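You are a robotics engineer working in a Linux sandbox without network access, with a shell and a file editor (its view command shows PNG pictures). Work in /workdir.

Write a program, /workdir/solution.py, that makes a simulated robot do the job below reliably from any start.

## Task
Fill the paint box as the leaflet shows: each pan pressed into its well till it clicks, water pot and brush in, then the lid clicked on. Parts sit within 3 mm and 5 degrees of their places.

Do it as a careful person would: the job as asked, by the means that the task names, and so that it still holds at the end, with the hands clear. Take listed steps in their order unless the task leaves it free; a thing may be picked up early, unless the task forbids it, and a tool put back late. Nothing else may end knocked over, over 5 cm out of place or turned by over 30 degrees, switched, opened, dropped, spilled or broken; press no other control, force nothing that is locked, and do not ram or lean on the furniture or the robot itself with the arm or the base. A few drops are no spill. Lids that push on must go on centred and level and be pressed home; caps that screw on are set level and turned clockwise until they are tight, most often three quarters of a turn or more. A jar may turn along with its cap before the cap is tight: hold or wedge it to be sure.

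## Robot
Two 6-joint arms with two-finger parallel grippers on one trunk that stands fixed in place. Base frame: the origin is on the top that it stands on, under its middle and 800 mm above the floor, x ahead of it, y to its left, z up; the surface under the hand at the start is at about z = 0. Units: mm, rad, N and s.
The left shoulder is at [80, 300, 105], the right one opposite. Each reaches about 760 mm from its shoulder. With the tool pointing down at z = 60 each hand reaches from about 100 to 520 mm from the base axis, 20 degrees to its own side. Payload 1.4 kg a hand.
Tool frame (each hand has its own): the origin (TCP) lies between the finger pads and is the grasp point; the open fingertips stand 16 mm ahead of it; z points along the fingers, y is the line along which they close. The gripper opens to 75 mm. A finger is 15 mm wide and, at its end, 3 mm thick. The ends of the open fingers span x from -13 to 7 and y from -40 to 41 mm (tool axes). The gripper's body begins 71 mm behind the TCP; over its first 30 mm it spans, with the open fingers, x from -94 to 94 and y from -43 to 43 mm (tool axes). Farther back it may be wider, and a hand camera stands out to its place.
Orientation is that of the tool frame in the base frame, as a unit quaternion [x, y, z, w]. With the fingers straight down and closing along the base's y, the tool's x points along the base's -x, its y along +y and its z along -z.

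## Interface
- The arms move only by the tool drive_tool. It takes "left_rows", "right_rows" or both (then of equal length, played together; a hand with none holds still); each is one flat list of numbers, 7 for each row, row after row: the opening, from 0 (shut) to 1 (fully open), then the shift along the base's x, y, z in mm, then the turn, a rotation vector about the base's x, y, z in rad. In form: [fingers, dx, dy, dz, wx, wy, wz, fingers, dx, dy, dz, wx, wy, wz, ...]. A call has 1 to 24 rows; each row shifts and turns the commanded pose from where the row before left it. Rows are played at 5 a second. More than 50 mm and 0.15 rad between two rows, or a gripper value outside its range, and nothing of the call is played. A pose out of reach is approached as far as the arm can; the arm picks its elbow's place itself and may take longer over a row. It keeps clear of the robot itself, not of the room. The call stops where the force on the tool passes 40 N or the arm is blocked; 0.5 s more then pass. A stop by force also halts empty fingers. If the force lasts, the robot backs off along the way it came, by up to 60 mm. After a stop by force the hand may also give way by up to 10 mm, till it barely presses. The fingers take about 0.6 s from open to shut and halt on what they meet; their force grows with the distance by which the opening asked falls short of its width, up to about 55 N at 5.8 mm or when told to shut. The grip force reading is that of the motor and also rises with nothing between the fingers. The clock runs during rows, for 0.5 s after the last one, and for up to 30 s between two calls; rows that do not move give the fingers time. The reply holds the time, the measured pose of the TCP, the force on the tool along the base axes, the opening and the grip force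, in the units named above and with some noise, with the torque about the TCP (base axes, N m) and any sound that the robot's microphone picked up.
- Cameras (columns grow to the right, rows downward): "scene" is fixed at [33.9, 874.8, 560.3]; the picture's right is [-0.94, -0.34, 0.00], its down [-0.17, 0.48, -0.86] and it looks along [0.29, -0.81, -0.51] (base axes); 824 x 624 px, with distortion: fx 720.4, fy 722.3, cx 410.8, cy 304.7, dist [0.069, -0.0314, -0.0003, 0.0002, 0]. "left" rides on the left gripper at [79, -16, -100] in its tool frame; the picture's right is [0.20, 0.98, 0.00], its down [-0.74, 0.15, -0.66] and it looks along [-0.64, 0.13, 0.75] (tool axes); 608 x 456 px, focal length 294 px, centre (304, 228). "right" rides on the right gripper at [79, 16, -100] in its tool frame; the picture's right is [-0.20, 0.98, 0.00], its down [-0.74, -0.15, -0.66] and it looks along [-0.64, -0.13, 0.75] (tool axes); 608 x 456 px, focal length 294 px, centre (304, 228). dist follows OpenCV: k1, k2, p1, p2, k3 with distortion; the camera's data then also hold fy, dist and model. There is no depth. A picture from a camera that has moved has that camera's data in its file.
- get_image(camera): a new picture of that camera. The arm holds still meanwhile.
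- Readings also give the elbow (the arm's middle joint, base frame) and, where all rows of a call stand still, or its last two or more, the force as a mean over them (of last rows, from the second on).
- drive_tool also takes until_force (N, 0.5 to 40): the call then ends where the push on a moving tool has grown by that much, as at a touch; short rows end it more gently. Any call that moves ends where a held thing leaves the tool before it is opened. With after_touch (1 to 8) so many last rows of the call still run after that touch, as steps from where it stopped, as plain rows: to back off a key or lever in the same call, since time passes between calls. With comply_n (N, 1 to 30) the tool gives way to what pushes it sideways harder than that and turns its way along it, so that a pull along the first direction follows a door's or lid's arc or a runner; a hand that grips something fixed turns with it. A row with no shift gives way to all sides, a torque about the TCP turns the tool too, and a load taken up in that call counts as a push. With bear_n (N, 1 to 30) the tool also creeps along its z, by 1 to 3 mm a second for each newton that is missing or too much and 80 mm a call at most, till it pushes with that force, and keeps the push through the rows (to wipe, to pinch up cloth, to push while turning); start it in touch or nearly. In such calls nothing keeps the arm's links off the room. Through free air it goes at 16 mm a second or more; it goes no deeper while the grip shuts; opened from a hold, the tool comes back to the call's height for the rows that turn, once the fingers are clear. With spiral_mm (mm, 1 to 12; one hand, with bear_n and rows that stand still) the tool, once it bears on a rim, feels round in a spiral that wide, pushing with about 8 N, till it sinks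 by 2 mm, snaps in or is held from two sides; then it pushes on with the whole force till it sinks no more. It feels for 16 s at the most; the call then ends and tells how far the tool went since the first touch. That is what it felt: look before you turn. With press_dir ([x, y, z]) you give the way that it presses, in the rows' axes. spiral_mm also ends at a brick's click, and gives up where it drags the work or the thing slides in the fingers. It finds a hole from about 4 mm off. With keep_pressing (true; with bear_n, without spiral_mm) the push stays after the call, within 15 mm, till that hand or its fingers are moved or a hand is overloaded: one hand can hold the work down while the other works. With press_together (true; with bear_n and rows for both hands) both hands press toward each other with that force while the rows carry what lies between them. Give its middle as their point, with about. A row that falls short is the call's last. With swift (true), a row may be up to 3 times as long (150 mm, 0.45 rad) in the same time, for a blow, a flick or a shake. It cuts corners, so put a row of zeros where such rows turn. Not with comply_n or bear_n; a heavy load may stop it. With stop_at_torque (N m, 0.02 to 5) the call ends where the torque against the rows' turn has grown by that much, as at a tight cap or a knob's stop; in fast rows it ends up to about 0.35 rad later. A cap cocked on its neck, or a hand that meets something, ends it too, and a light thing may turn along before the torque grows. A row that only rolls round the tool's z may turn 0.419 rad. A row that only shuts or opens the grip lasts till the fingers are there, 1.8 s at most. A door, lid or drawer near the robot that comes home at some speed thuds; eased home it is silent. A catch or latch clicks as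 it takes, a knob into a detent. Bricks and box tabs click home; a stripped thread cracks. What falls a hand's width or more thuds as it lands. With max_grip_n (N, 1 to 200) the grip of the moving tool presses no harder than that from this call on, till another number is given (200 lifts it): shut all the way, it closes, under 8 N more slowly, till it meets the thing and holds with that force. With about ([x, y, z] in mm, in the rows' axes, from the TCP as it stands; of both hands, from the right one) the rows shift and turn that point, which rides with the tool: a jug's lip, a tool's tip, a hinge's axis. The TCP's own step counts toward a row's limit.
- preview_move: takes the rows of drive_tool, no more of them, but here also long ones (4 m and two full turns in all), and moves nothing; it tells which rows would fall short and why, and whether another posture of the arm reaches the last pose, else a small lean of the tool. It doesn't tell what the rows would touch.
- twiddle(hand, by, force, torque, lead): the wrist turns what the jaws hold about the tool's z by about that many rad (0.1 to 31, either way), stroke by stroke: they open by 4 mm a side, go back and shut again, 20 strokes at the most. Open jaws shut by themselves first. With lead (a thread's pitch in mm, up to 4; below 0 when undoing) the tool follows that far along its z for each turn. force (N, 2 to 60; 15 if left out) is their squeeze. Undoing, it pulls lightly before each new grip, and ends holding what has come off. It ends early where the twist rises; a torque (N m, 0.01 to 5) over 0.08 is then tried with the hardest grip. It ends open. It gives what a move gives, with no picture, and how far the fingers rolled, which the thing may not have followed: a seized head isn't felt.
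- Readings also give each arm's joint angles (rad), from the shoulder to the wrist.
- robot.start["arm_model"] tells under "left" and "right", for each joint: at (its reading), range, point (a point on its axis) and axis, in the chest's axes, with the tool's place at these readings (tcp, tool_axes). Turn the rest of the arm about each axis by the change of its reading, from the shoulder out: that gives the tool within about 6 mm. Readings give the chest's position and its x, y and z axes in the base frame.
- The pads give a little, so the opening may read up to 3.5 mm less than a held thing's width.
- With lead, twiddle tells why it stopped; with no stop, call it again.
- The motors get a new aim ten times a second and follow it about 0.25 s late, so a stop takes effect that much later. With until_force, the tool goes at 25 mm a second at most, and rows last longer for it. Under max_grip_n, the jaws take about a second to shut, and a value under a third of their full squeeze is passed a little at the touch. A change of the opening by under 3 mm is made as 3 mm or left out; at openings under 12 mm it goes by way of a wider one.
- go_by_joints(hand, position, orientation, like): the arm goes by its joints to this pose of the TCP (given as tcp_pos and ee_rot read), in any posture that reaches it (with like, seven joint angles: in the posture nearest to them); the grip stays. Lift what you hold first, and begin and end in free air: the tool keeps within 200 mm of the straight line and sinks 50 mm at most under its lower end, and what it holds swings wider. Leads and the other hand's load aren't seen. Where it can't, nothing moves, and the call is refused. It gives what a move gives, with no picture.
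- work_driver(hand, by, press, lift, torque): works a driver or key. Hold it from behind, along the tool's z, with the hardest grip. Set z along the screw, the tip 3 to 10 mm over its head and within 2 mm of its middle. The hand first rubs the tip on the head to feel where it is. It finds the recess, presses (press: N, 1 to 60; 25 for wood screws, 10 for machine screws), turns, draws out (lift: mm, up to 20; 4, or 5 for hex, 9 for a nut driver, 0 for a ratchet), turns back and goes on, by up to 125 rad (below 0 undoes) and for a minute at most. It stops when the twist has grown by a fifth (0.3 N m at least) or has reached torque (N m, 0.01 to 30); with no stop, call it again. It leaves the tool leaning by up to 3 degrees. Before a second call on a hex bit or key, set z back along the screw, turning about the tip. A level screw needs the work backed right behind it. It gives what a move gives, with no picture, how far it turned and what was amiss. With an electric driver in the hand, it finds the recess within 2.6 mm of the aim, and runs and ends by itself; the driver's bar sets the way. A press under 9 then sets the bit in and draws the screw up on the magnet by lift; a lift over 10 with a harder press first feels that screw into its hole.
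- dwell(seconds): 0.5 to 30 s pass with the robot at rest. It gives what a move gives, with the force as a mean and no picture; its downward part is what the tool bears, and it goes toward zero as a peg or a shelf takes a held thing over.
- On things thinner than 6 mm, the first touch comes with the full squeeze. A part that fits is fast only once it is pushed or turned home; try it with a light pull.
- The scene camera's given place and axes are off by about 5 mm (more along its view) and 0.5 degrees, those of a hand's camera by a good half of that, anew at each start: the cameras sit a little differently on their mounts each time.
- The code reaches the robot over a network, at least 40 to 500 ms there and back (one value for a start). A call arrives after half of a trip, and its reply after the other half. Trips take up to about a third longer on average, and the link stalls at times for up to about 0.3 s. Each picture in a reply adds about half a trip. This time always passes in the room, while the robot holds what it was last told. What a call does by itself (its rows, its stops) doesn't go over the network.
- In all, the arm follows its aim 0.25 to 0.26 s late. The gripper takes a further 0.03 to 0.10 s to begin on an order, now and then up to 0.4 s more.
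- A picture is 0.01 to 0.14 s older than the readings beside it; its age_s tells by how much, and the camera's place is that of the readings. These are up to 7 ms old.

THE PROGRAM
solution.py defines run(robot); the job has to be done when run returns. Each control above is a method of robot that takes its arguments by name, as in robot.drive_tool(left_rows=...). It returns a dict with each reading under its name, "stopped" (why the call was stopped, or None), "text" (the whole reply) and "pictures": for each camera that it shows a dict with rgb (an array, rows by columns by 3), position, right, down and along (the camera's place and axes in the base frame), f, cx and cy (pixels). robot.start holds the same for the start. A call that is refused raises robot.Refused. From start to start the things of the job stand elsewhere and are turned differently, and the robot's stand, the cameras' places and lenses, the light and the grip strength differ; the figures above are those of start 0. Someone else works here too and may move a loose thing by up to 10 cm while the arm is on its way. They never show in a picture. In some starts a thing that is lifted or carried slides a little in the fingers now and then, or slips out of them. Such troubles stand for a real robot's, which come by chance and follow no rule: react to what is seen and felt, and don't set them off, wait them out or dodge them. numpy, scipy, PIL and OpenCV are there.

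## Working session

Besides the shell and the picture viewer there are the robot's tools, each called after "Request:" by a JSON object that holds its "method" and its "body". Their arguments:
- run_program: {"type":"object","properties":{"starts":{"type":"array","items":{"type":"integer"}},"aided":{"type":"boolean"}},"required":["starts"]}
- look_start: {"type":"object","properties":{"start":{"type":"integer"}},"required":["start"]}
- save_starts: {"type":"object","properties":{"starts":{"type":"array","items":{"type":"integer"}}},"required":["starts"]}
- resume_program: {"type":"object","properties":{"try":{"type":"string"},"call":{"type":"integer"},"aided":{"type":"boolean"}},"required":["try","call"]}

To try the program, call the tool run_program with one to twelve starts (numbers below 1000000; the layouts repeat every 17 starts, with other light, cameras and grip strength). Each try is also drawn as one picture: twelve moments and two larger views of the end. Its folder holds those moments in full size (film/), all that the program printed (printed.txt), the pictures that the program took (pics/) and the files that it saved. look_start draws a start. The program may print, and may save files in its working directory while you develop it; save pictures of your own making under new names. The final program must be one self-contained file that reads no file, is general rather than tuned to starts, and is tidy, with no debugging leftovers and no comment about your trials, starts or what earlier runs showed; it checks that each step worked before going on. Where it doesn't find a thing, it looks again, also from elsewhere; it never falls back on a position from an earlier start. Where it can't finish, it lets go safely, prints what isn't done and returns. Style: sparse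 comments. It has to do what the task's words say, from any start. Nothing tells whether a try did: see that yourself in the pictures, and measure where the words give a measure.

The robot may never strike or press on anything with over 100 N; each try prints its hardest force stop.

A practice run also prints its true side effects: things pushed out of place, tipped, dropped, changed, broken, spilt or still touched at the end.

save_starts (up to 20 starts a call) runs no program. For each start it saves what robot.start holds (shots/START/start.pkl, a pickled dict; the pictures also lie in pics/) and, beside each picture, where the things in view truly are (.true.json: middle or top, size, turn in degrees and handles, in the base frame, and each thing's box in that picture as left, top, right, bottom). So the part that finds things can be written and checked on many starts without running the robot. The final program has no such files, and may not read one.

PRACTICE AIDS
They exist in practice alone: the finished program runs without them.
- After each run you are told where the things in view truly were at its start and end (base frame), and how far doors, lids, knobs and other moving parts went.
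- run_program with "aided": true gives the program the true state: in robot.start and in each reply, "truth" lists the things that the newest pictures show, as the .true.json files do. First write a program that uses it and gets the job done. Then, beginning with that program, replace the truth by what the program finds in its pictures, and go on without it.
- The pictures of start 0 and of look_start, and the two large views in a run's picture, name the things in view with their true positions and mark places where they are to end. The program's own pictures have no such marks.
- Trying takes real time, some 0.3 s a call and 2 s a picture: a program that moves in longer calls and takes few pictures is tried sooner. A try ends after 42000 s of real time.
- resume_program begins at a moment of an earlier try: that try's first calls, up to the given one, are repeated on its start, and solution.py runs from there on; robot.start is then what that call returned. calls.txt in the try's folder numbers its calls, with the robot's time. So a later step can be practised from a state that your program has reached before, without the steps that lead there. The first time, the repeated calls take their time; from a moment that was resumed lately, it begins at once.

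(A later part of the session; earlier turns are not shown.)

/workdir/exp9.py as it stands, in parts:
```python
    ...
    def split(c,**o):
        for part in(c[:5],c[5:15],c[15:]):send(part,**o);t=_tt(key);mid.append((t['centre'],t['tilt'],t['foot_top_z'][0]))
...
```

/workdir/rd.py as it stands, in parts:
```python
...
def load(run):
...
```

View /workdir/tmp/v.png

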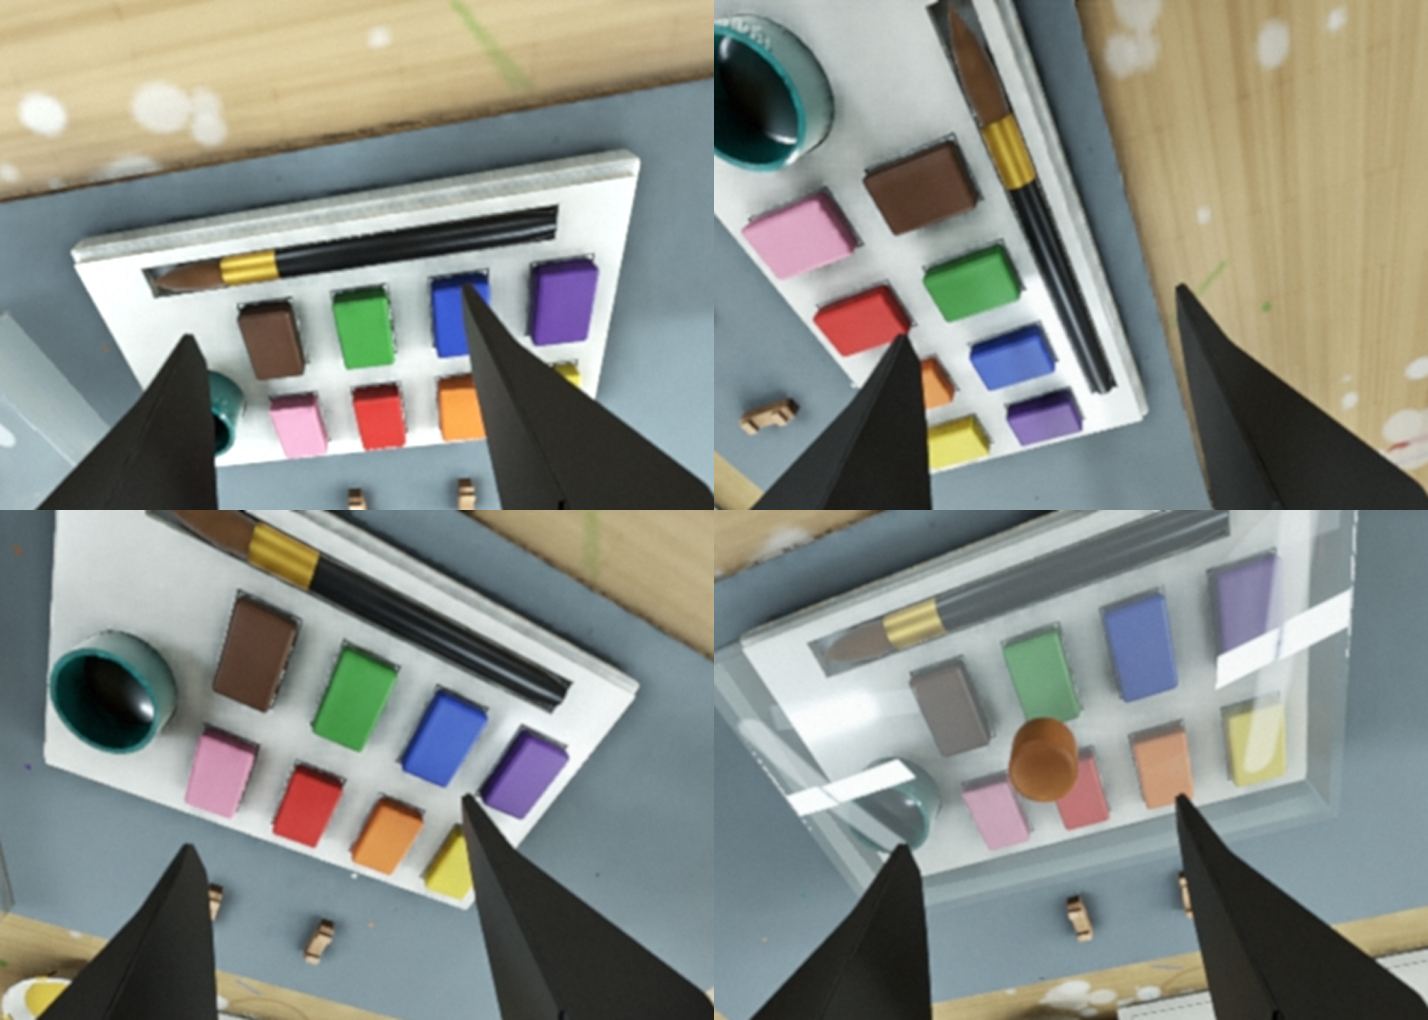

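Request:
{"method": "run_program", "body": {"starts": [213,214,215,216,217,218,219,220]}}

```text
start 213: the program ran to its end; ended at 1144 s after 508 calls; force stops 0; side effects: none; picture: runs/031_start213/film.png
truly, at the start (base frame, mm): little water pot middle [220.0, 103.0, 23.0], turned -90.0 degrees; short mop brush middle [360.0, -50.0, 23.0], turned 56.0 degrees; yellow paint pan middle [310.0, 149.0, 17.0], turned -103.0 degrees; orange paint pan middle [134.0, 253.0, 11.0], turned -14.0 degrees; red paint pan middle [309.0, 307.0, 8.0], turned 142.0 degrees; pink paint pan middle [273.0, 202.0, 17.0], turned 47.0 degrees; purple paint pan middle [146.0, 88.0, 14.0], turned 76.0 degrees; blue paint pan middle [426.0, 145.0, 12.0], turned -6.0 degrees; green paint pan middle [424.0, 201.0, 14.0], turned 94.0 degrees; brown paint pan middle [376.0, 329.0, 8.0], turned 9.0 degrees; paint box lid middle [281.0, -242.0, 37.0], turned 174.0 degrees; paint dish middle [500.0, -250.0, 11.0], turned 90.0 degrees; paint dish middle [510.0, -345.0, 11.0], turned 90.0 degrees; paint dish middle [500.0, -440.0, 11.0], turned 90.0 degrees; paint box leaflet middle [569.0, 150.0, 133.0], turned -94.0 degrees; dish of linseed oil middle [490.0, -130.0, 11.0], turned 90.0 degrees
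truly, at the end (base frame, mm): little water pot middle [249.0, -124.0, 36.0], turned 60.0 degrees; short mop brush middle [188.0, -50.0, 28.0], turned 0.0 degrees; yellow paint pan middle [268.0, 31.0, 30.0], turned 90.0 degrees; orange paint pan middle [268.0, -7.0, 30.0], turned 90.0 degrees; red paint pan middle [268.0, -45.0, 30.0], turned 91.0 degrees; pink paint pan middle [268.0, -83.0, 30.0], turned 90.0 degrees; purple paint pan middle [219.0, 31.0, 30.0], turned 91.0 degrees; blue paint pan middle [219.0, -7.0, 30.0], turned -90.0 degrees; green paint pan middle [219.0, -45.0, 30.0], turned -90.0 degrees; brown paint pan middle [219.0, -83.0, 30.0], turned -89.0 degrees; paint box lid middle [235.0, -49.0, 50.0], turned -90.0 degrees; blunt pencil middle [314.0, -590.0, 3.0], turned 95.0 degrees; hair dryer switch middle [468.0, 512.0, 51.0], turned to -12.0 degrees (shut -12.0, open 12.0); blunt pencil middle [342.0, -600.0, 3.0], turned 91.0 degrees; blunt pencil middle [370.0, -610.0, 3.0], turned 87.0 degrees; rinsing jar middle [220.0, -670.0, 50.0], turned 90.0 degrees
truly, parts that move: hair dryer switch turns from -12 (shut) to 12 (open) degrees: -12 at the start, -12 to -12 on the way, -12 at the end; sharpener button slides from 0 (shut) to 4 (open) mm: -0 at the start, -0 to -0 on the way, -0 at the end; shavings tray slides from 0 (shut) to 55 (open) mm: 0 at the start, 0 to 0 on the way, 0 at the end; staple gun lever turns from 0 (shut) to 22 (open) degrees: -0 at the start, -0 to -0 on the way, -0 at the end
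purple pan: it does not go in
The paint box is filled and shut.

start 214: the program ran to its end; ended at 819 s after 420 calls; force stops 0; side effects: none; picture: runs/031_start214/film.png
truly, at the start (base frame, mm): little water pot middle [280.0, 186.0, 23.0], turned 65.0 degrees; short mop brush middle [410.0, 0.0, 23.0], turned 58.0 degrees; yellow paint pan middle [358.0, 335.0, 8.0], turned -48.0 degrees; orange paint pan middle [309.0, 278.0, 17.0], turned 9.0 degrees; red paint pan middle [341.0, 213.0, 17.0], turned 23.0 degrees; pink paint pan middle [478.0, 270.0, 8.0], turned 176.0 degrees; purple paint pan middle [196.0, 154.0, 14.0], turned 54.0 degrees; blue paint pan middle [412.0, 267.0, 17.0], turned -177.0 degrees; green paint pan middle [437.0, 396.0, 8.0], turned -76.0 degrees; brown paint pan middle [351.0, 139.0, 17.0], turned 59.0 degrees; paint box lid middle [338.0, -279.0, 37.0], turned 25.0 degrees; paint dish middle [560.0, -295.0, 11.0], turned 90.0 degrees; paint dish middle [550.0, -200.0, 11.0], turned 90.0 degrees; paint dish middle [550.0, -390.0, 11.0], turned 90.0 degrees; paint box leaflet middle [624.0, 205.0, 133.0], turned -88.0 degrees; blunt pencil middle [364.0, -540.0, 3.0], turned 95.0 degrees
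truly, at the end (base frame, mm): little water pot middle [299.0, -74.0, 36.0], turned 92.0 degrees; short mop brush middle [238.0, 1.0, 29.0], turned 0.0 degrees; red paint pan middle [318.0, 5.0, 30.0], turned -90.0 degrees; pink paint pan middle [318.0, -33.0, 30.0], turned 90.0 degrees; paint box lid middle [285.0, 1.0, 50.0], turned 90.0 degrees; blunt pencil middle [364.0, -540.0, 3.0], turned 95.0 degrees; blunt pencil middle [392.0, -550.0, 3.0], turned 91.0 degrees; rinsing jar middle [270.0, -620.0, 50.0], turned 90.0 degrees; blunt pencil middle [420.0, -560.0, 3.0], turned 87.0 degrees; sharpener button middle [548.0, -540.0, 119.0], slid to -0.0 (shut 0.0, open 4.0); hair dryer switch middle [518.0, 562.0, 51.0], turned to -12.0 degrees (shut -12.0, open 12.0); paint dish middle [550.0, -390.0, 11.0], turned 90.0 degrees; hair dryer middle [533.0, 518.0, 36.0], turned -90.0 degrees; shavings tray middle [566.0, -540.0, 22.0], slid to 0.0 (shut 0.0, open 55.0); pencil sharpener middle [580.0, -540.0, 58.0], turned -90.0 degrees; paint dish middle [560.0, -295.0, 11.0], turned 90.0 degrees
truly, parts that move: hair dryer switch turns from -12 (shut) to 12 (open) degrees: -12 at the start, -12 to -12 on the way, -12 at the end; sharpener button slides from 0 (shut) to 4 (open) mm: -0 at the start, -0 to -0 on the way, -0 at the end; shavings tray slides from 0 (shut) to 55 (open) mm: 0 at the start, 0 to 0 on the way, 0 at the end
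The paint box is filled and shut.

start 215: the program ran to its end; ended at 959 s after 497 calls; force stops 0; side effects: none; picture: runs/031_start215/film.png
truly, at the start (base frame, mm): little water pot middle [215.0, 163.0, 23.0], turned -177.0 degrees; short mop brush middle [410.0, -50.0, 23.0], turned 55.0 degrees; yellow paint pan middle [325.0, 270.0, 8.0], turned 116.0 degrees; orange paint pan middle [282.0, 115.0, 17.0], turned 129.0 degrees; red paint pan middle [476.0, 322.0, 8.0], turned 170.0 degrees; pink paint pan middle [480.0, 138.0, 8.0], turned -1.0 degrees; purple paint pan middle [270.0, 159.0, 17.0], turned -90.0 degrees; blue paint pan middle [449.0, 190.0, 17.0], turned 65.0 degrees; green paint pan middle [374.0, 149.0, 17.0], turned -45.0 degrees; brown paint pan middle [420.0, 103.0, 17.0], turned -90.0 degrees; paint box lid middle [305.0, -310.0, 37.0], turned -52.0 degrees; paint dish middle [550.0, -250.0, 11.0], turned 90.0 degrees; paint dish middle [560.0, -345.0, 11.0], turned 90.0 degrees; paint dish middle [550.0, -440.0, 11.0], turned 90.0 degrees; dish of linseed oil middle [540.0, -130.0, 11.0], turned 90.0 degrees; hair dryer switch middle [518.0, 512.0, 51.0], turned to -12.0 degrees (shut -12.0, open 12.0)
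truly, at the end (base frame, mm): little water pot middle [298.0, -124.0, 36.0], turned -170.0 degrees; short mop brush middle [238.0, -50.0, 29.0], turned -180.0 degrees; yellow paint pan middle [317.0, 31.0, 30.0], turned 90.0 degrees; orange paint pan middle [317.0, -7.0, 30.0], turned 91.0 degrees; red paint pan middle [317.0, -45.0, 30.0], turned 89.0 degrees; pink paint pan middle [317.0, -83.0, 30.0], turned -91.0 degrees; purple paint pan middle [268.0, 31.0, 30.0], turned -90.0 degrees; blue paint pan middle [268.0, -7.0, 30.0], turned -90.0 degrees; green paint pan middle [268.0, -45.0, 30.0], turned -90.0 degrees; brown paint pan middle [268.0, -83.0, 30.0], turned -89.0 degrees; paint box lid middle [284.0, -49.0, 50.0], turned 90.0 degrees; blunt pencil middle [364.0, -590.0, 3.0], turned 95.0 degrees; blunt pencil middle [392.0, -600.0, 3.0], turned 91.0 degrees; hair dryer switch middle [518.0, 512.0, 51.0], turned to -12.0 degrees (shut -12.0, open 12.0); rinsing jar middle [270.0, -670.0, 50.0], turned 90.0 degrees; blunt pencil middle [420.0, -610.0, 3.0], turned 87.0 degrees
truly, parts that move: hair dryer switch turns from -12 (shut) to 12 (open) degrees: -12 at the start, -12 to -12 on the way, -12 at the end; sharpener button slides from 0 (shut) to 4 (open) mm: -0 at the start, -0 to -0 on the way, -0 at the end; staple gun lever turns from 0 (shut) to 22 (open) degrees: -0 at the start, -0 to -0 on the way, -0 at the end
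The paint box is filled and shut.

start 216: the program ran to its end; ended at 1073 s after 481 calls; force stops 0; side effects: none; picture: runs/031_start216/film.png
truly, at the start (base frame, mm): little water pot middle [233.0, 93.0, 23.0], turned -149.0 degrees; short mop brush middle [410.0, -50.0, 23.0], turned 62.0 degrees; yellow paint pan middle [362.0, 231.0, 17.0], turned -73.0 degrees; orange paint pan middle [197.0, 249.0, 14.0], turned 79.0 degrees; red paint pan middle [490.0, 231.0, 11.0], turned 168.0 degrees; pink paint pan middle [345.0, 103.0, 17.0], turned -90.0 degrees; purple paint pan middle [261.0, 222.0, 17.0], turned 141.0 degrees; blue paint pan middle [363.0, 154.0, 17.0], turned 100.0 degrees; green paint pan middle [431.0, 145.0, 17.0], turned -110.0 degrees; brown paint pan middle [420.0, 103.0, 17.0], turned -90.0 degrees; paint box lid middle [374.0, -329.0, 37.0], turned -73.0 degrees; paint dish middle [550.0, -250.0, 11.0], turned 90.0 degrees; paint dish middle [560.0, -345.0, 11.0], turned 90.0 degrees; paint dish middle [550.0, -440.0, 11.0], turned 90.0 degrees; dish of linseed oil middle [540.0, -130.0, 11.0], turned 90.0 degrees; paint box leaflet middle [605.0, 140.0, 133.0], turned -90.0 degrees
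truly, at the end (base frame, mm): little water pot middle [298.0, -124.0, 36.0], turned 121.0 degrees; short mop brush middle [237.0, -50.0, 29.0], turned -180.0 degrees; yellow paint pan middle [318.0, 31.0, 30.0], turned 89.0 degrees; orange paint pan middle [318.0, -7.0, 30.0], turned 90.0 degrees; red paint pan middle [317.0, -45.0, 30.0], turned 90.0 degrees; pink paint pan middle [317.0, -83.0, 30.0], turned -90.0 degrees; purple paint pan middle [269.0, 31.0, 30.0], turned 91.0 degrees; blue paint pan middle [269.0, -7.0, 30.0], turned 90.0 degrees; green paint pan middle [268.0, -45.0, 30.0], turned 90.0 degrees; brown paint pan middle [268.0, -83.0, 30.0], turned -89.0 degrees; paint box lid middle [284.0, -49.0, 50.0], turned 90.0 degrees; blunt pencil middle [364.0, -590.0, 3.0], turned 95.0 degrees; blunt pencil middle [392.0, -600.0, 3.0], turned 91.0 degrees; hair dryer switch middle [518.0, 512.0, 51.0], turned to -12.0 degrees (shut -12.0, open 12.0); rinsing jar middle [270.0, -670.0, 50.0], turned 90.0 degrees; blunt pencil middle [420.0, -610.0, 3.0], turned 87.0 degrees
truly, parts that move: hair dryer switch turns from -12 (shut) to 12 (open) degrees: -12 at the start, -12 to -12 on the way, -12 at the end; sharpener button slides from 0 (shut) to 4 (open) mm: -0 at the start, -0 to -0 on the way, -0 at the end; staple gun lever turns from 0 (shut) to 22 (open) degrees: -0 at the start, -0 to -0 on the way, -0 at the end
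The paint box is filled and shut.

start 217: the program ran to its end; ended at 826 s after 424 calls; force stops 0; side effects: none; picture: runs/031_start217/film.png
truly, at the start (base frame, mm): little water pot middle [236.0, 138.0, 23.0], turned 89.0 degrees; short mop brush middle [360.0, 0.0, 23.0], turned 54.0 degrees; yellow paint pan middle [283.0, 312.0, 13.0], turned -165.0 degrees; orange paint pan middle [165.0, 293.0, 17.0], turned -54.0 degrees; red paint pan middle [342.0, 216.0, 17.0], turned -11.0 degrees; pink paint pan middle [293.0, 194.0, 17.0], turned -44.0 degrees; purple paint pan middle [181.0, 209.0, 17.0], turned 135.0 degrees; blue paint pan middle [295.0, 137.0, 17.0], turned -6.0 degrees; green paint pan middle [440.0, 276.0, 11.0], turned 156.0 degrees; brown paint pan middle [351.0, 279.0, 17.0], turned 82.0 degrees; paint box lid middle [263.0, -281.0, 37.0], turned 65.0 degrees; paint dish middle [510.0, -295.0, 11.0], turned 90.0 degrees; paint dish middle [500.0, -200.0, 11.0], turned 90.0 degrees; paint dish middle [500.0, -390.0, 11.0], turned 90.0 degrees; paint box leaflet middle [555.0, 190.0, 133.0], turned -90.0 degrees; gesso tub middle [610.0, -360.0, 30.0], turned -90.0 degrees
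truly, at the end (base frame, mm): little water pot middle [250.0, -73.0, 36.0], turned -84.0 degrees; short mop brush middle [189.0, 2.0, 28.0], turned -4.0 degrees; yellow paint pan middle [269.0, 81.0, 30.0], turned -90.0 degrees; orange paint pan middle [269.0, 43.0, 30.0], turned -90.0 degrees; red paint pan middle [269.0, 5.0, 30.0], turned -90.0 degrees; pink paint pan middle [269.0, -33.0, 30.0], turned -90.0 degrees; purple paint pan middle [220.0, 81.0, 30.0], turned -90.0 degrees; blue paint pan middle [220.0, 43.0, 30.0], turned -90.0 degrees; green paint pan middle [220.0, 5.0, 30.0], turned 90.0 degrees; brown paint pan middle [220.0, -33.0, 30.0], turned -90.0 degrees; paint box lid middle [236.0, 1.0, 50.0], turned 90.0 degrees; blunt pencil middle [314.0, -540.0, 3.0], turned 95.0 degrees; blunt pencil middle [342.0, -550.0, 3.0], turned 91.0 degrees; blunt pencil middle [370.0, -560.0, 3.0], turned 87.0 degrees; rinsing jar middle [220.0, -620.0, 50.0], turned 90.0 degrees; sharpener button middle [498.0, -540.0, 119.0], slid to -0.0 (shut 0.0, open 4.0)
truly, parts that move: hair dryer switch turns from -12 (shut) to 12 (open) degrees: -12 at the start, -12 to -12 on the way, -12 at the end; sharpener button slides from 0 (shut) to 4 (open) mm: -0 at the start, -0 to -0 on the way, -0 at the end
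The paint box is filled and shut.

start 218: the program ran to its end; ended at 910 s after 439 calls; force stops 0; side effects: none; picture: runs/031_start218/film.png
truly, at the start (base frame, mm): little water pot middle [291.0, 171.0, 23.0], turned -134.0 degrees; short mop brush middle [410.0, -50.0, 23.0], turned 62.0 degrees; yellow paint pan middle [324.0, 233.0, 17.0], turned 30.0 degrees; orange paint pan middle [194.0, 167.0, 12.0], turned -3.0 degrees; red paint pan middle [450.0, 259.0, 14.0], turned 147.0 degrees; pink paint pan middle [489.0, 157.0, 8.0], turned 180.0 degrees; purple paint pan middle [198.0, 220.0, 14.0], turned -95.0 degrees; blue paint pan middle [409.0, 195.0, 17.0], turned -80.0 degrees; green paint pan middle [345.0, 159.0, 17.0], turned -90.0 degrees; brown paint pan middle [386.0, 245.0, 17.0], turned 29.0 degrees; paint box lid middle [382.0, -325.0, 37.0], turned 92.0 degrees; paint dish middle [550.0, -250.0, 11.0], turned 90.0 degrees; paint dish middle [560.0, -345.0, 11.0], turned 90.0 degrees; paint dish middle [550.0, -440.0, 11.0], turned 90.0 degrees; dish of linseed oil middle [540.0, -130.0, 11.0], turned 90.0 degrees; hair dryer switch middle [518.0, 512.0, 51.0], turned to -12.0 degrees (shut -12.0, open 12.0)
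truly, at the end (base frame, mm): little water pot middle [300.0, -122.0, 36.0], turned 80.0 degrees; short mop brush middle [238.0, -48.0, 28.0], turned -4.0 degrees; yellow paint pan middle [318.0, 32.0, 30.0], turned -89.0 degrees; orange paint pan middle [318.0, -6.0, 30.0], turned 91.0 degrees; red paint pan middle [319.0, -44.0, 30.0], turned -90.0 degrees; pink paint pan middle [319.0, -82.0, 30.0], turned 91.0 degrees; purple paint pan middle [269.0, 32.0, 30.0], turned 91.0 degrees; blue paint pan middle [269.0, -6.0, 30.0], turned 91.0 degrees; green paint pan middle [270.0, -44.0, 30.0], turned 91.0 degrees; brown paint pan middle [270.0, -82.0, 30.0], turned -89.0 degrees; paint box lid middle [286.0, -48.0, 50.0], turned -89.0 degrees; blunt pencil middle [364.0, -590.0, 3.0], turned 95.0 degrees; blunt pencil middle [392.0, -600.0, 3.0], turned 91.0 degrees; rinsing jar middle [270.0, -670.0, 50.0], turned 90.0 degrees; blunt pencil middle [420.0, -610.0, 3.0], turned 87.0 degrees; hair dryer switch middle [518.0, 512.0, 51.0], turned to -12.0 degrees (shut -12.0, open 12.0)
truly, parts that move: hair dryer switch turns from -12 (shut) to 12 (open) degrees: -12 at the start, -12 to -12 on the way, -12 at the end; sharpener button slides from 0 (shut) to 4 (open) mm: -0 at the start, -0 to -0 on the way, -0 at the end; staple gun lever turns from 0 (shut) to 22 (open) degrees: -0 at the start, -0 to -0 on the way, -0 at the end
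The paint box is filled and shut.

start 219: the program ran to its end; ended at 1076 s after 544 calls; force stops 0; side effects: none; picture: runs/031_start219/film.png
truly, at the start (base frame, mm): little water pot middle [291.0, 188.0, 23.0], turned 74.0 degrees; short mop brush middle [410.0, -50.0, 23.0], turned 63.0 degrees; yellow paint pan middle [365.0, 311.0, 8.0], turned 22.0 degrees; red paint pan middle [371.0, 236.0, 17.0], turned -179.0 degrees; pink paint pan middle [407.0, 174.0, 17.0], turned 180.0 degrees; purple paint pan middle [295.0, 245.0, 17.0], turned -107.0 degrees; blue paint pan middle [472.0, 146.0, 14.0], turned 87.0 degrees; green paint pan middle [475.0, 266.0, 11.0], turned 40.0 degrees; brown paint pan middle [420.0, 103.0, 17.0], turned -90.0 degrees; paint box lid middle [371.0, -327.0, 37.0], turned -31.0 degrees; paint dish middle [550.0, -250.0, 11.0], turned 90.0 degrees; paint dish middle [560.0, -345.0, 11.0], turned 90.0 degrees; paint dish middle [550.0, -440.0, 11.0], turned 90.0 degrees; dish of linseed oil middle [540.0, -130.0, 11.0], turned 90.0 degrees; paint box leaflet middle [617.0, 149.0, 133.0], turned -88.0 degrees; hair dryer switch middle [518.0, 512.0, 51.0], turned to -12.0 degrees (shut -12.0, open 12.0)
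truly, at the end (base frame, mm): little water pot middle [299.0, -124.0, 36.0], turned -83.0 degrees; short mop brush middle [238.0, -48.0, 28.0], turned -180.0 degrees; yellow paint pan middle [318.0, 31.0, 30.0], turned -89.0 degrees; orange paint pan middle [318.0, -7.0, 30.0], turned 90.0 degrees; red paint pan middle [318.0, -45.0, 30.0], turned 90.0 degrees; pink paint pan middle [318.0, -83.0, 30.0], turned 91.0 degrees; purple paint pan middle [269.0, 31.0, 30.0], turned 90.0 degrees; blue paint pan middle [269.0, -7.0, 30.0], turned -89.0 degrees; green paint pan middle [269.0, -45.0, 30.0], turned -91.0 degrees; brown paint pan middle [269.0, -83.0, 30.0], turned -90.0 degrees; paint box lid middle [285.0, -49.0, 50.0], turned 90.0 degrees; blunt pencil middle [364.0, -590.0, 3.0], turned 95.0 degrees; blunt pencil middle [392.0, -600.0, 3.0], turned 91.0 degrees; rinsing jar middle [270.0, -670.0, 50.0], turned 90.0 degrees; hair dryer switch middle [518.0, 512.0, 51.0], turned to -12.0 degrees (shut -12.0, open 12.0); blunt pencil middle [420.0, -610.0, 3.0], turned 87.0 degrees
truly, parts that move: hair dryer switch turns from -12 (shut) to 12 (open) degrees: -12 at the start, -12 to -12 on the way, -12 at the end; sharpener button slides from 0 (shut) to 4 (open) mm: -0 at the start, -0 to -0 on the way, -0 at the end; staple gun lever turns from 0 (shut) to 22 (open) degrees: -0 at the start, -0 to -0 on the way, -0 at the end
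The paint box is filled and shut.

start 220: the program ran to its end; ended at 850 s after 437 calls; force stops 0; side effects: none; picture: runs/031_start220/film.png
truly, at the start (base frame, mm): little water pot middle [460.0, -149.0, 23.0], turned -122.0 degrees; short mop brush middle [410.0, -50.0, 23.0], turned 55.0 degrees; yellow paint pan middle [474.0, 320.0, 8.0], turned 95.0 degrees; orange paint pan middle [233.0, 241.0, 17.0], turned -50.0 degrees; red paint pan middle [324.0, 177.0, 17.0], turned 47.0 degrees; pink paint pan middle [370.0, 304.0, 8.0], turned 149.0 degrees; purple paint pan middle [218.0, 183.0, 17.0], turned -102.0 degrees; blue paint pan middle [373.0, 245.0, 17.0], turned -83.0 degrees; green paint pan middle [360.0, 116.0, 17.0], turned -104.0 degrees; brown paint pan middle [432.0, 266.0, 13.0], turned 148.0 degrees; paint box lid middle [303.0, -349.0, 37.0], turned 67.0 degrees; paint dish middle [550.0, -250.0, 11.0], turned 90.0 degrees; paint dish middle [560.0, -345.0, 11.0], turned 90.0 degrees; paint dish middle [550.0, -440.0, 11.0], turned 90.0 degrees; dish of linseed oil middle [540.0, -130.0, 11.0], turned 90.0 degrees; paint box leaflet middle [605.0, 140.0, 133.0], turned -90.0 degrees
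truly, at the end (base frame, mm): little water pot middle [299.0, -124.0, 36.0], turned 91.0 degrees; short mop brush middle [238.0, -49.0, 28.0], turned -4.0 degrees; yellow paint pan middle [318.0, 30.0, 30.0], turned -90.0 degrees; orange paint pan middle [318.0, -8.0, 30.0], turned -90.0 degrees; red paint pan middle [318.0, -46.0, 30.0], turned 90.0 degrees; pink paint pan middle [318.0, -84.0, 30.0], turned 91.0 degrees; blue paint pan middle [269.0, -8.0, 30.0], turned 90.0 degrees; green paint pan middle [269.0, -46.0, 30.0], turned 90.0 degrees; brown paint pan middle [269.0, -84.0, 30.0], turned -90.0 degrees; paint box lid middle [285.0, -50.0, 50.0], turned 90.0 degrees; blunt pencil middle [364.0, -590.0, 3.0], turned 95.0 degrees; blunt pencil middle [392.0, -600.0, 3.0], turned 91.0 degrees; hair dryer switch middle [518.0, 512.0, 51.0], turned to -12.0 degrees (shut -12.0, open 12.0); rinsing jar middle [270.0, -670.0, 50.0], turned 90.0 degrees; blunt pencil middle [420.0, -610.0, 3.0], turned 87.0 degrees; hair dryer middle [533.0, 468.0, 36.0], turned -90.0 degrees
truly, parts that move: hair dryer switch turns from -12 (shut) to 12 (open) degrees: -12 at the start, -12 to -12 on the way, -12 at the end; sharpener button slides from 0 (shut) to 4 (open) mm: -0 at the start, -0 to -0 on the way, -0 at the end; staple gun lever turns from 0 (shut) to 22 (open) degrees: -0 at the start, -0 to -0 on the way, -0 at the end
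The paint box is filled and shut.
```

```bash
cd /workdir && python - <<'EOF'
import cv2,glob,numpy as np
ims=[]
for d in sorted(glob.glob('runs/03[01]_start*'),key=lambda d:d[-3:]):
    f=sorted(glob.glob(d+'/pics/*_*.png'))[-1]
    im=cv2.imread(f)[:250,120:520].copy()
    cv2.putText(im,d[-3:],(4,20),0,.7,(0,0,255),2);ims.append(im)
while len(ims)%4:ims.append(np.zeros_like(ims[0]))
cv2.imwrite('tmp/v.png',np.vstack([np.hstack(ims[i:i+4]) for i in range(0,len(ims),4)]))
two=[]
for s in (214,220):
    fs=sorted(glob.glob(f'runs/031_start{s}/pics/*_*.png'))
    two.append(np.hstack([cv2.resize(cv2.imread(f)[:280,100:520],None,fx=1.7,fy=1.7,interpolation=cv2.INTER_CUBIC) for f in (fs[-6],fs[-1])]))
cv2.imwrite('tmp/m.png',np.vstack(two))
EOF
ls tmp | grep -i leaf
```

```text
leaf.png
leafs.png
```

View /workdir/tmp/v.png

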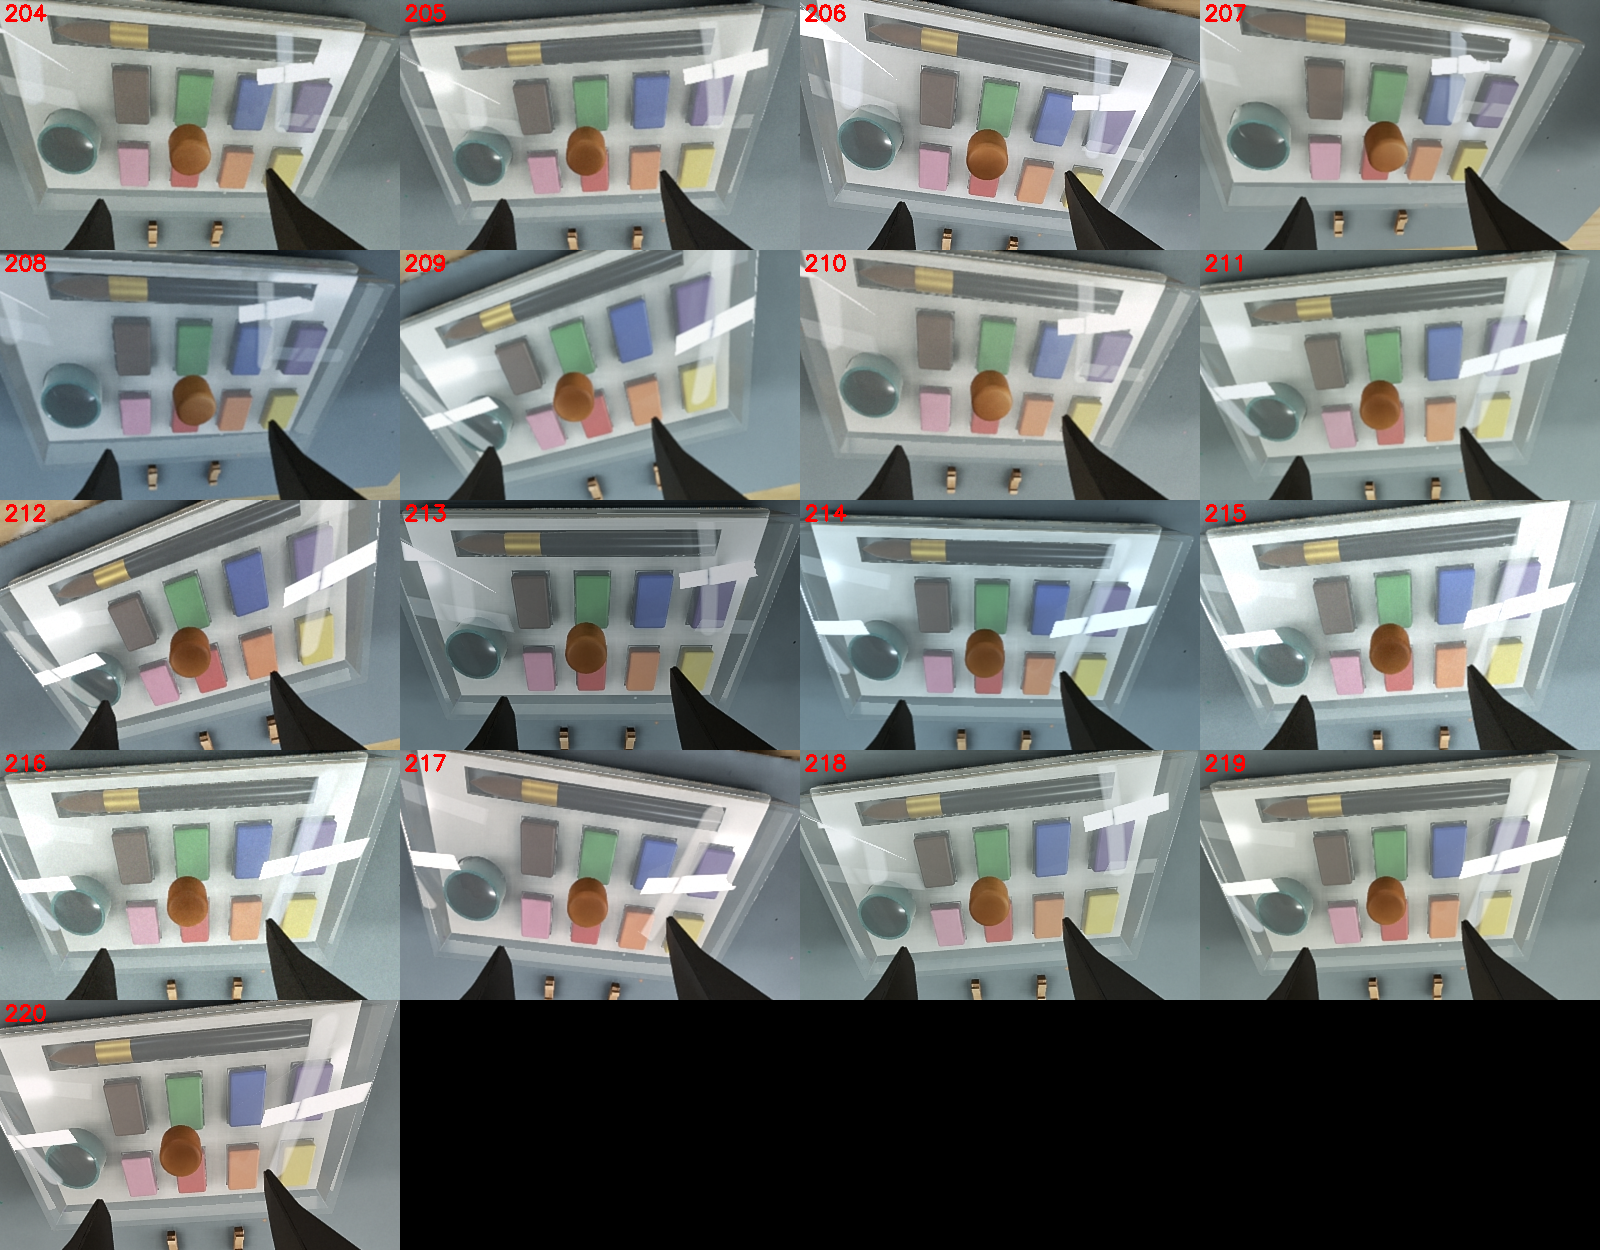

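View /workdir/tmp/m.png

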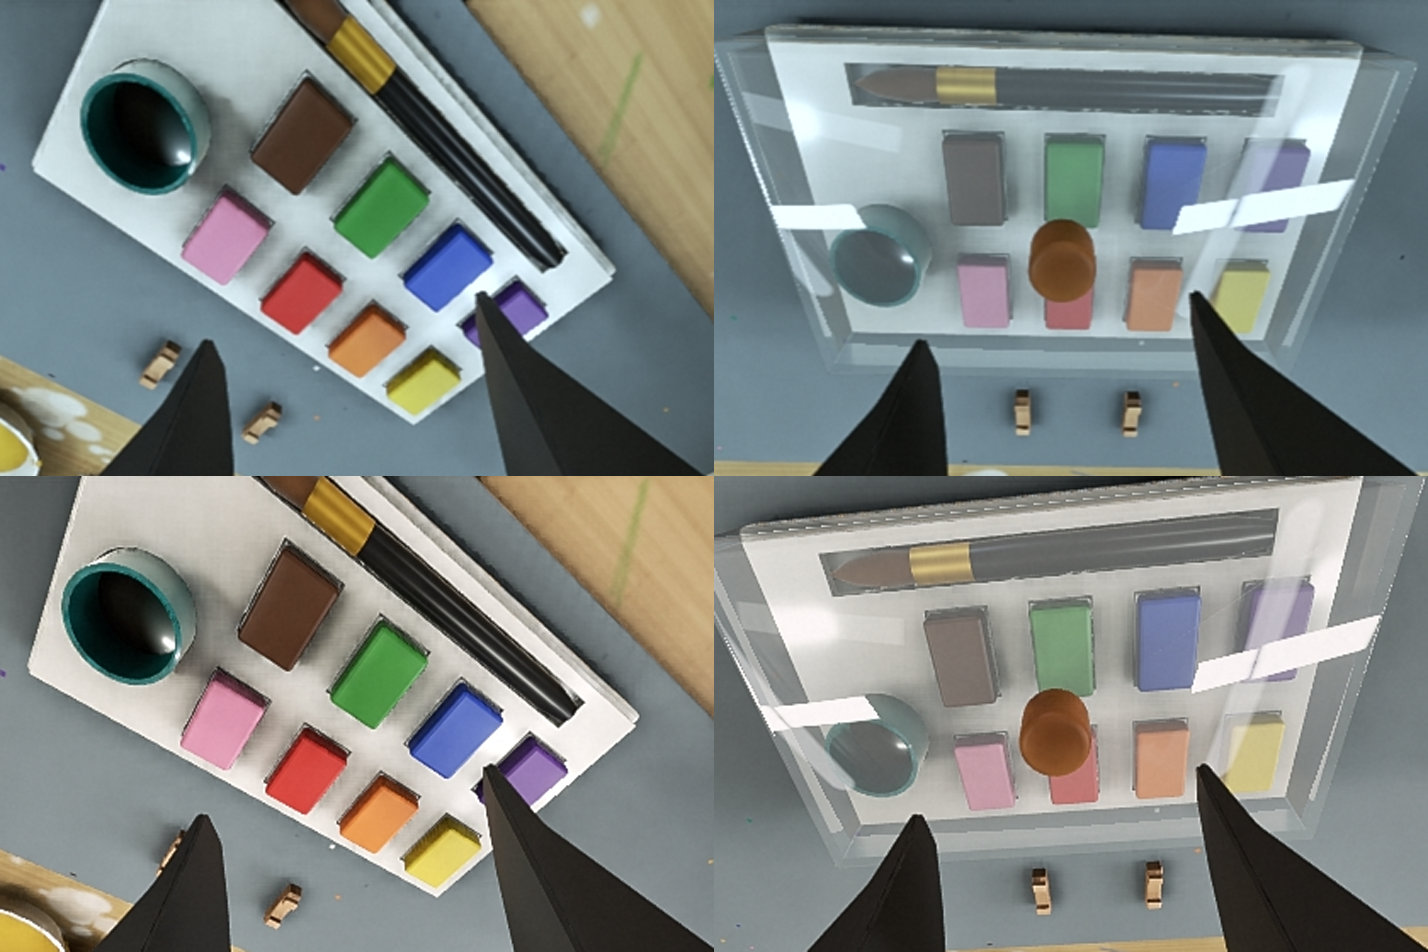

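```bash
cd /workdir && python - <<'EOF'
import cv2,glob,json,numpy as np
for s,run in((213,'031'),(210,'030')):
    fs=sorted(glob.glob(f'runs/{run}_start{s}/pics/*_*.png'))
    rows=[]
    for f in fs:
        j=json.load(open(f[:-4]+'.json'));p=np.array(j['position']);rows.append(f"{f.split('/')[-1][:-4][:5]}({p[0]:.0f},{p[1]:.0f},{p[2]:.0f})")
    print(s,len(fs),' '.join(rows[27:90]),'\n')
im=cv2.imread('tmp/leaf.png');cv2.imwrite('tmp/v.png',cv2.resize(im,None,fx=900/im.shape[1],fy=900/im.shape[1],interpolation=cv2.INTER_AREA))
EOF
```

```text
213 110 074_l(233,174,168) 076_l(310,68,162) 088_l(232,89,186) 090_l(230,87,169) 106_l(248,108,184) 110_l(131,173,191) 113_l(132,230,171) 122_l(328,201,176) 129_l(268,199,175) 132_l(373,203,179) 143_l(52,153,106) 149_l(108,218,174) 152_l(92,158,156) 162_l(231,51,188) 165_l(228,50,170) 179_l(253,72,184) 183_l(230,290,163) 185_l(231,347,143) 195_l(229,54,158) 198_l(232,53,134) 213_l(258,31,182) 216_l(190,218,165) 218_l(311,278,154) 224_l(253,13,161) 228_l(254,14,143) 243_l(253,9,173) 245_l(96,148,165) 247_l(41,80,146) 256_l(332,148,164) 262_l(272,118,170) 264_l(269,72,153) 274_l(180,94,184) 277_l(180,94,164) 286_l(206,94,189) 288_l(207,92,170) 296_l(179,93,183) 299_l(180,94,163) 314_l(218,159,170) 316_l(274,206,151) 323_l(147,31,191) 326_l(149,30,175) 341_l(208,109,184) 343_l(334,161,176) 345_l(321,137,135) 352_l(161,110,100) 358_l(213,160,174) 360_l(211,115,154) 369_l(183,87,155) 371_l(182,86,139) 385_l(213,68,182) 389_l(342,205,168) 391_l(346,170,153) 400_l(276,228,110) 406_l(218,140,169) 408_l(212,91,157) 417_l(183,49,157) 419_l(183,48,139) 433_l(218,31,181) 435_l(138,-34,183) 446_l(217,34,184) 449_l(299,307,162) 451_l(297,301,145) 458_l(204,10,165) 

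210 102 068_l(379,412,154) 070_l(469,370,139) 081_l(246,92,178) 083_l(242,94,164) 100_l(283,197,183) 103_l(197,332,164) 107_l(368,359,149) 116_l(288,177,130) 123_l(311,203,171) 125_l(312,188,150) 134_l(316,143,193) 137_l(316,143,174) 153_l(288,161,184) 155_l(384,260,152) 158_l(383,190,123) 166_l(324,71,98) 173_l(328,191,172) 175_l(353,111,148) 185_l(288,105,190) 187_l(288,104,172) 202_l(295,123,184) 204_l(231,43,183) 206_l(249,96,184) 218_l(295,125,185) 220_l(260,410,159) 223_l(355,381,144) 230_l(286,65,192) 232_l(288,65,174) 248_l(301,84,185) 250_l(142,256,158) 252_l(125,192,122) 255_l(238,149,156) 260_l(215,287,159) 262_l(283,389,153) 271_l(267,178,191) 274_l(268,181,175) 288_l(242,199,181) 292_l(284,340,165) 294_l(281,408,144) 301_l(281,250,152) 308_l(157,227,168) 311_l(179,132,152) 318_l(241,142,188) 320_l(240,141,173) 334_l(250,160,183) 336_l(185,83,181) 346_l(250,162,184) 348_l(257,261,161) 350_l(348,176,153) 357_l(244,145,160) 360_l(243,142,144) 372_l(255,122,182) 375_l(339,351,151) 378_l(431,296,137) 385_l(240,105,158) 388_l(241,104,143) 401_l(260,84,182) 403_l(214,224,172) 405_l(257,129,161) 413_l(283,73,164) 416_l(282,70,140) 427_l(289,42,186) 429_l(210,-24,190) 
```

View /workdir/tmp/v.png

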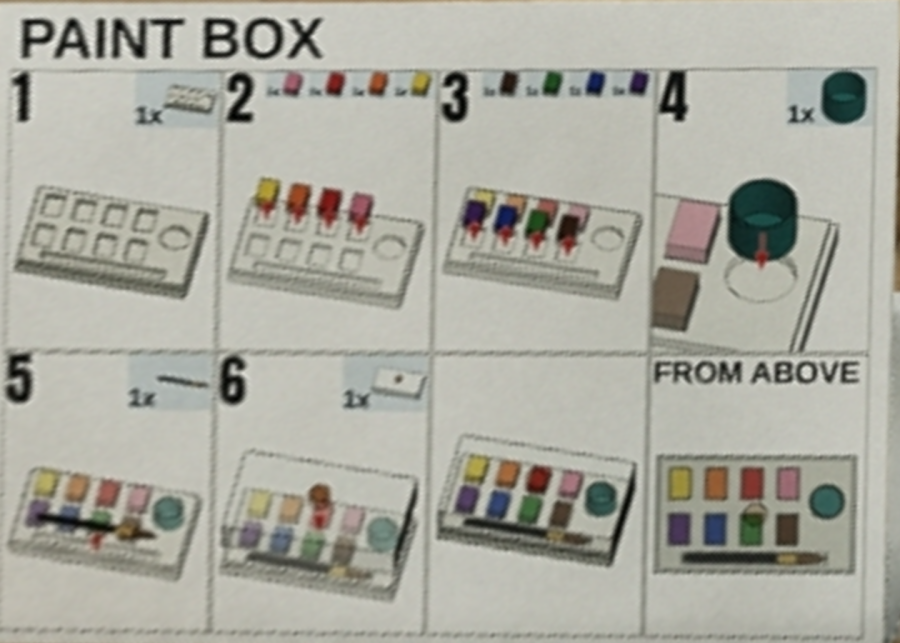

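```bash
cd /workdir && python - <<'EOF'
import cv2,numpy as np
def row(d,ns):
    out=[]
    for n in ns:
        im=cv2.imread(f'runs/{d}/pics/{n:03d}_left.png')[20:330,110:510].copy();cv2.putText(im,f'{d[-3:]}:{n}',(4,20),0,.6,(0,0,255),2);out.append(im)
    return np.hstack(out)
cv2.imwrite('tmp/v.png',np.vstack([row('031_start213',(264,274,277,288)),row('031_start213',(299,314,316,326)),row('030_start210',(250,252,255,260))]))
EOF
```

```text
(no output)
```

View /workdir/tmp/v.png

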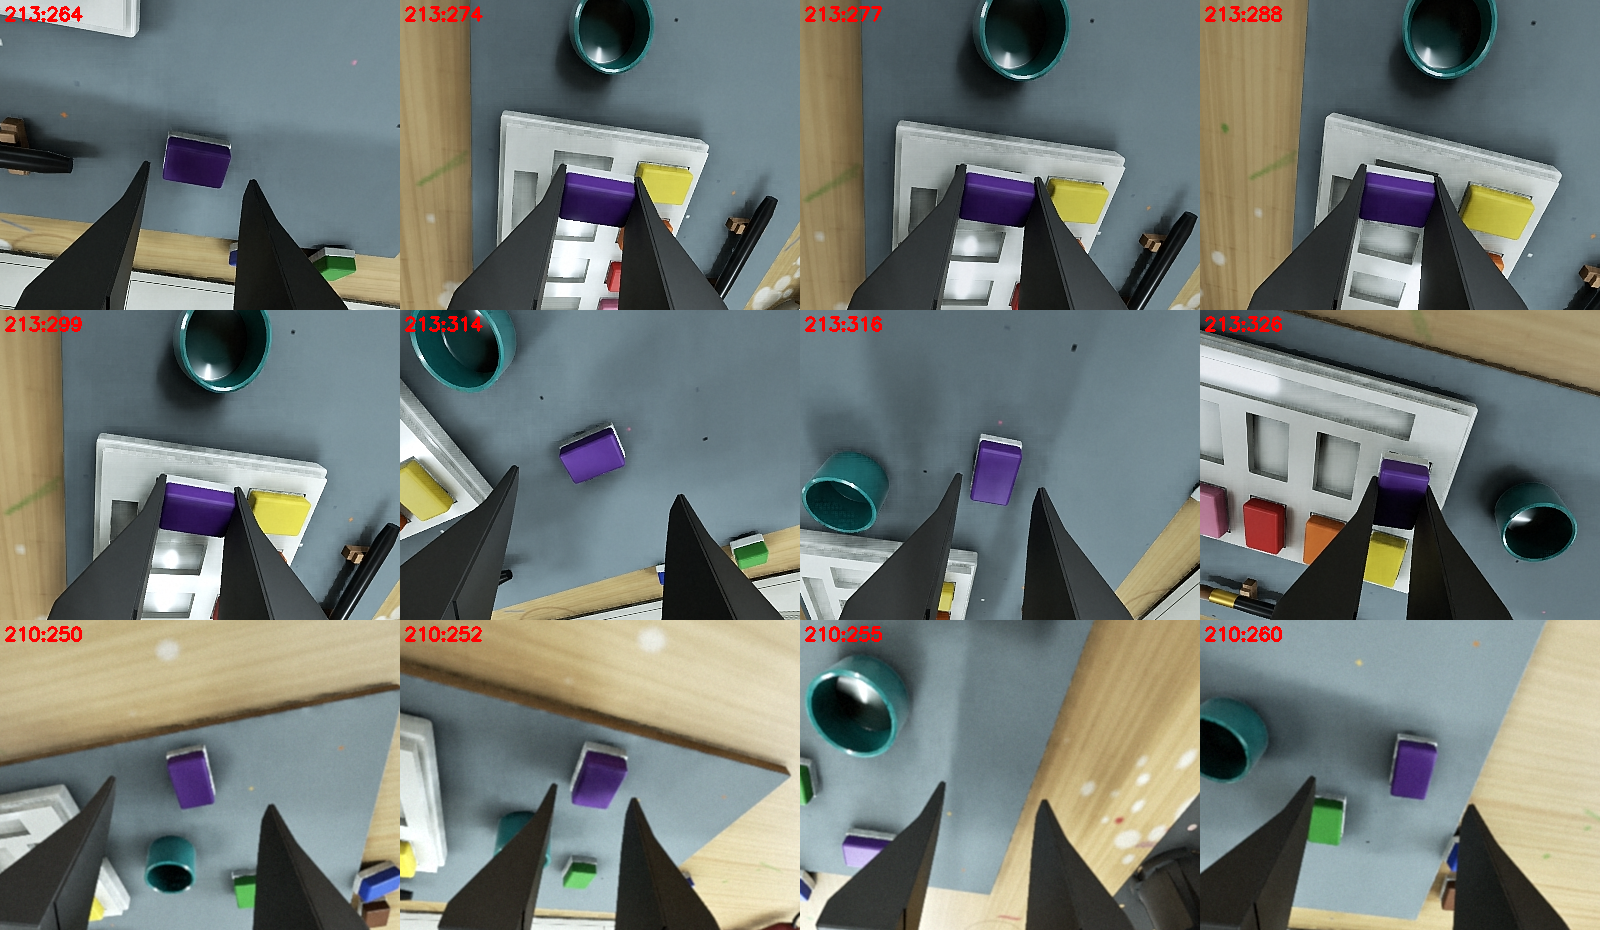

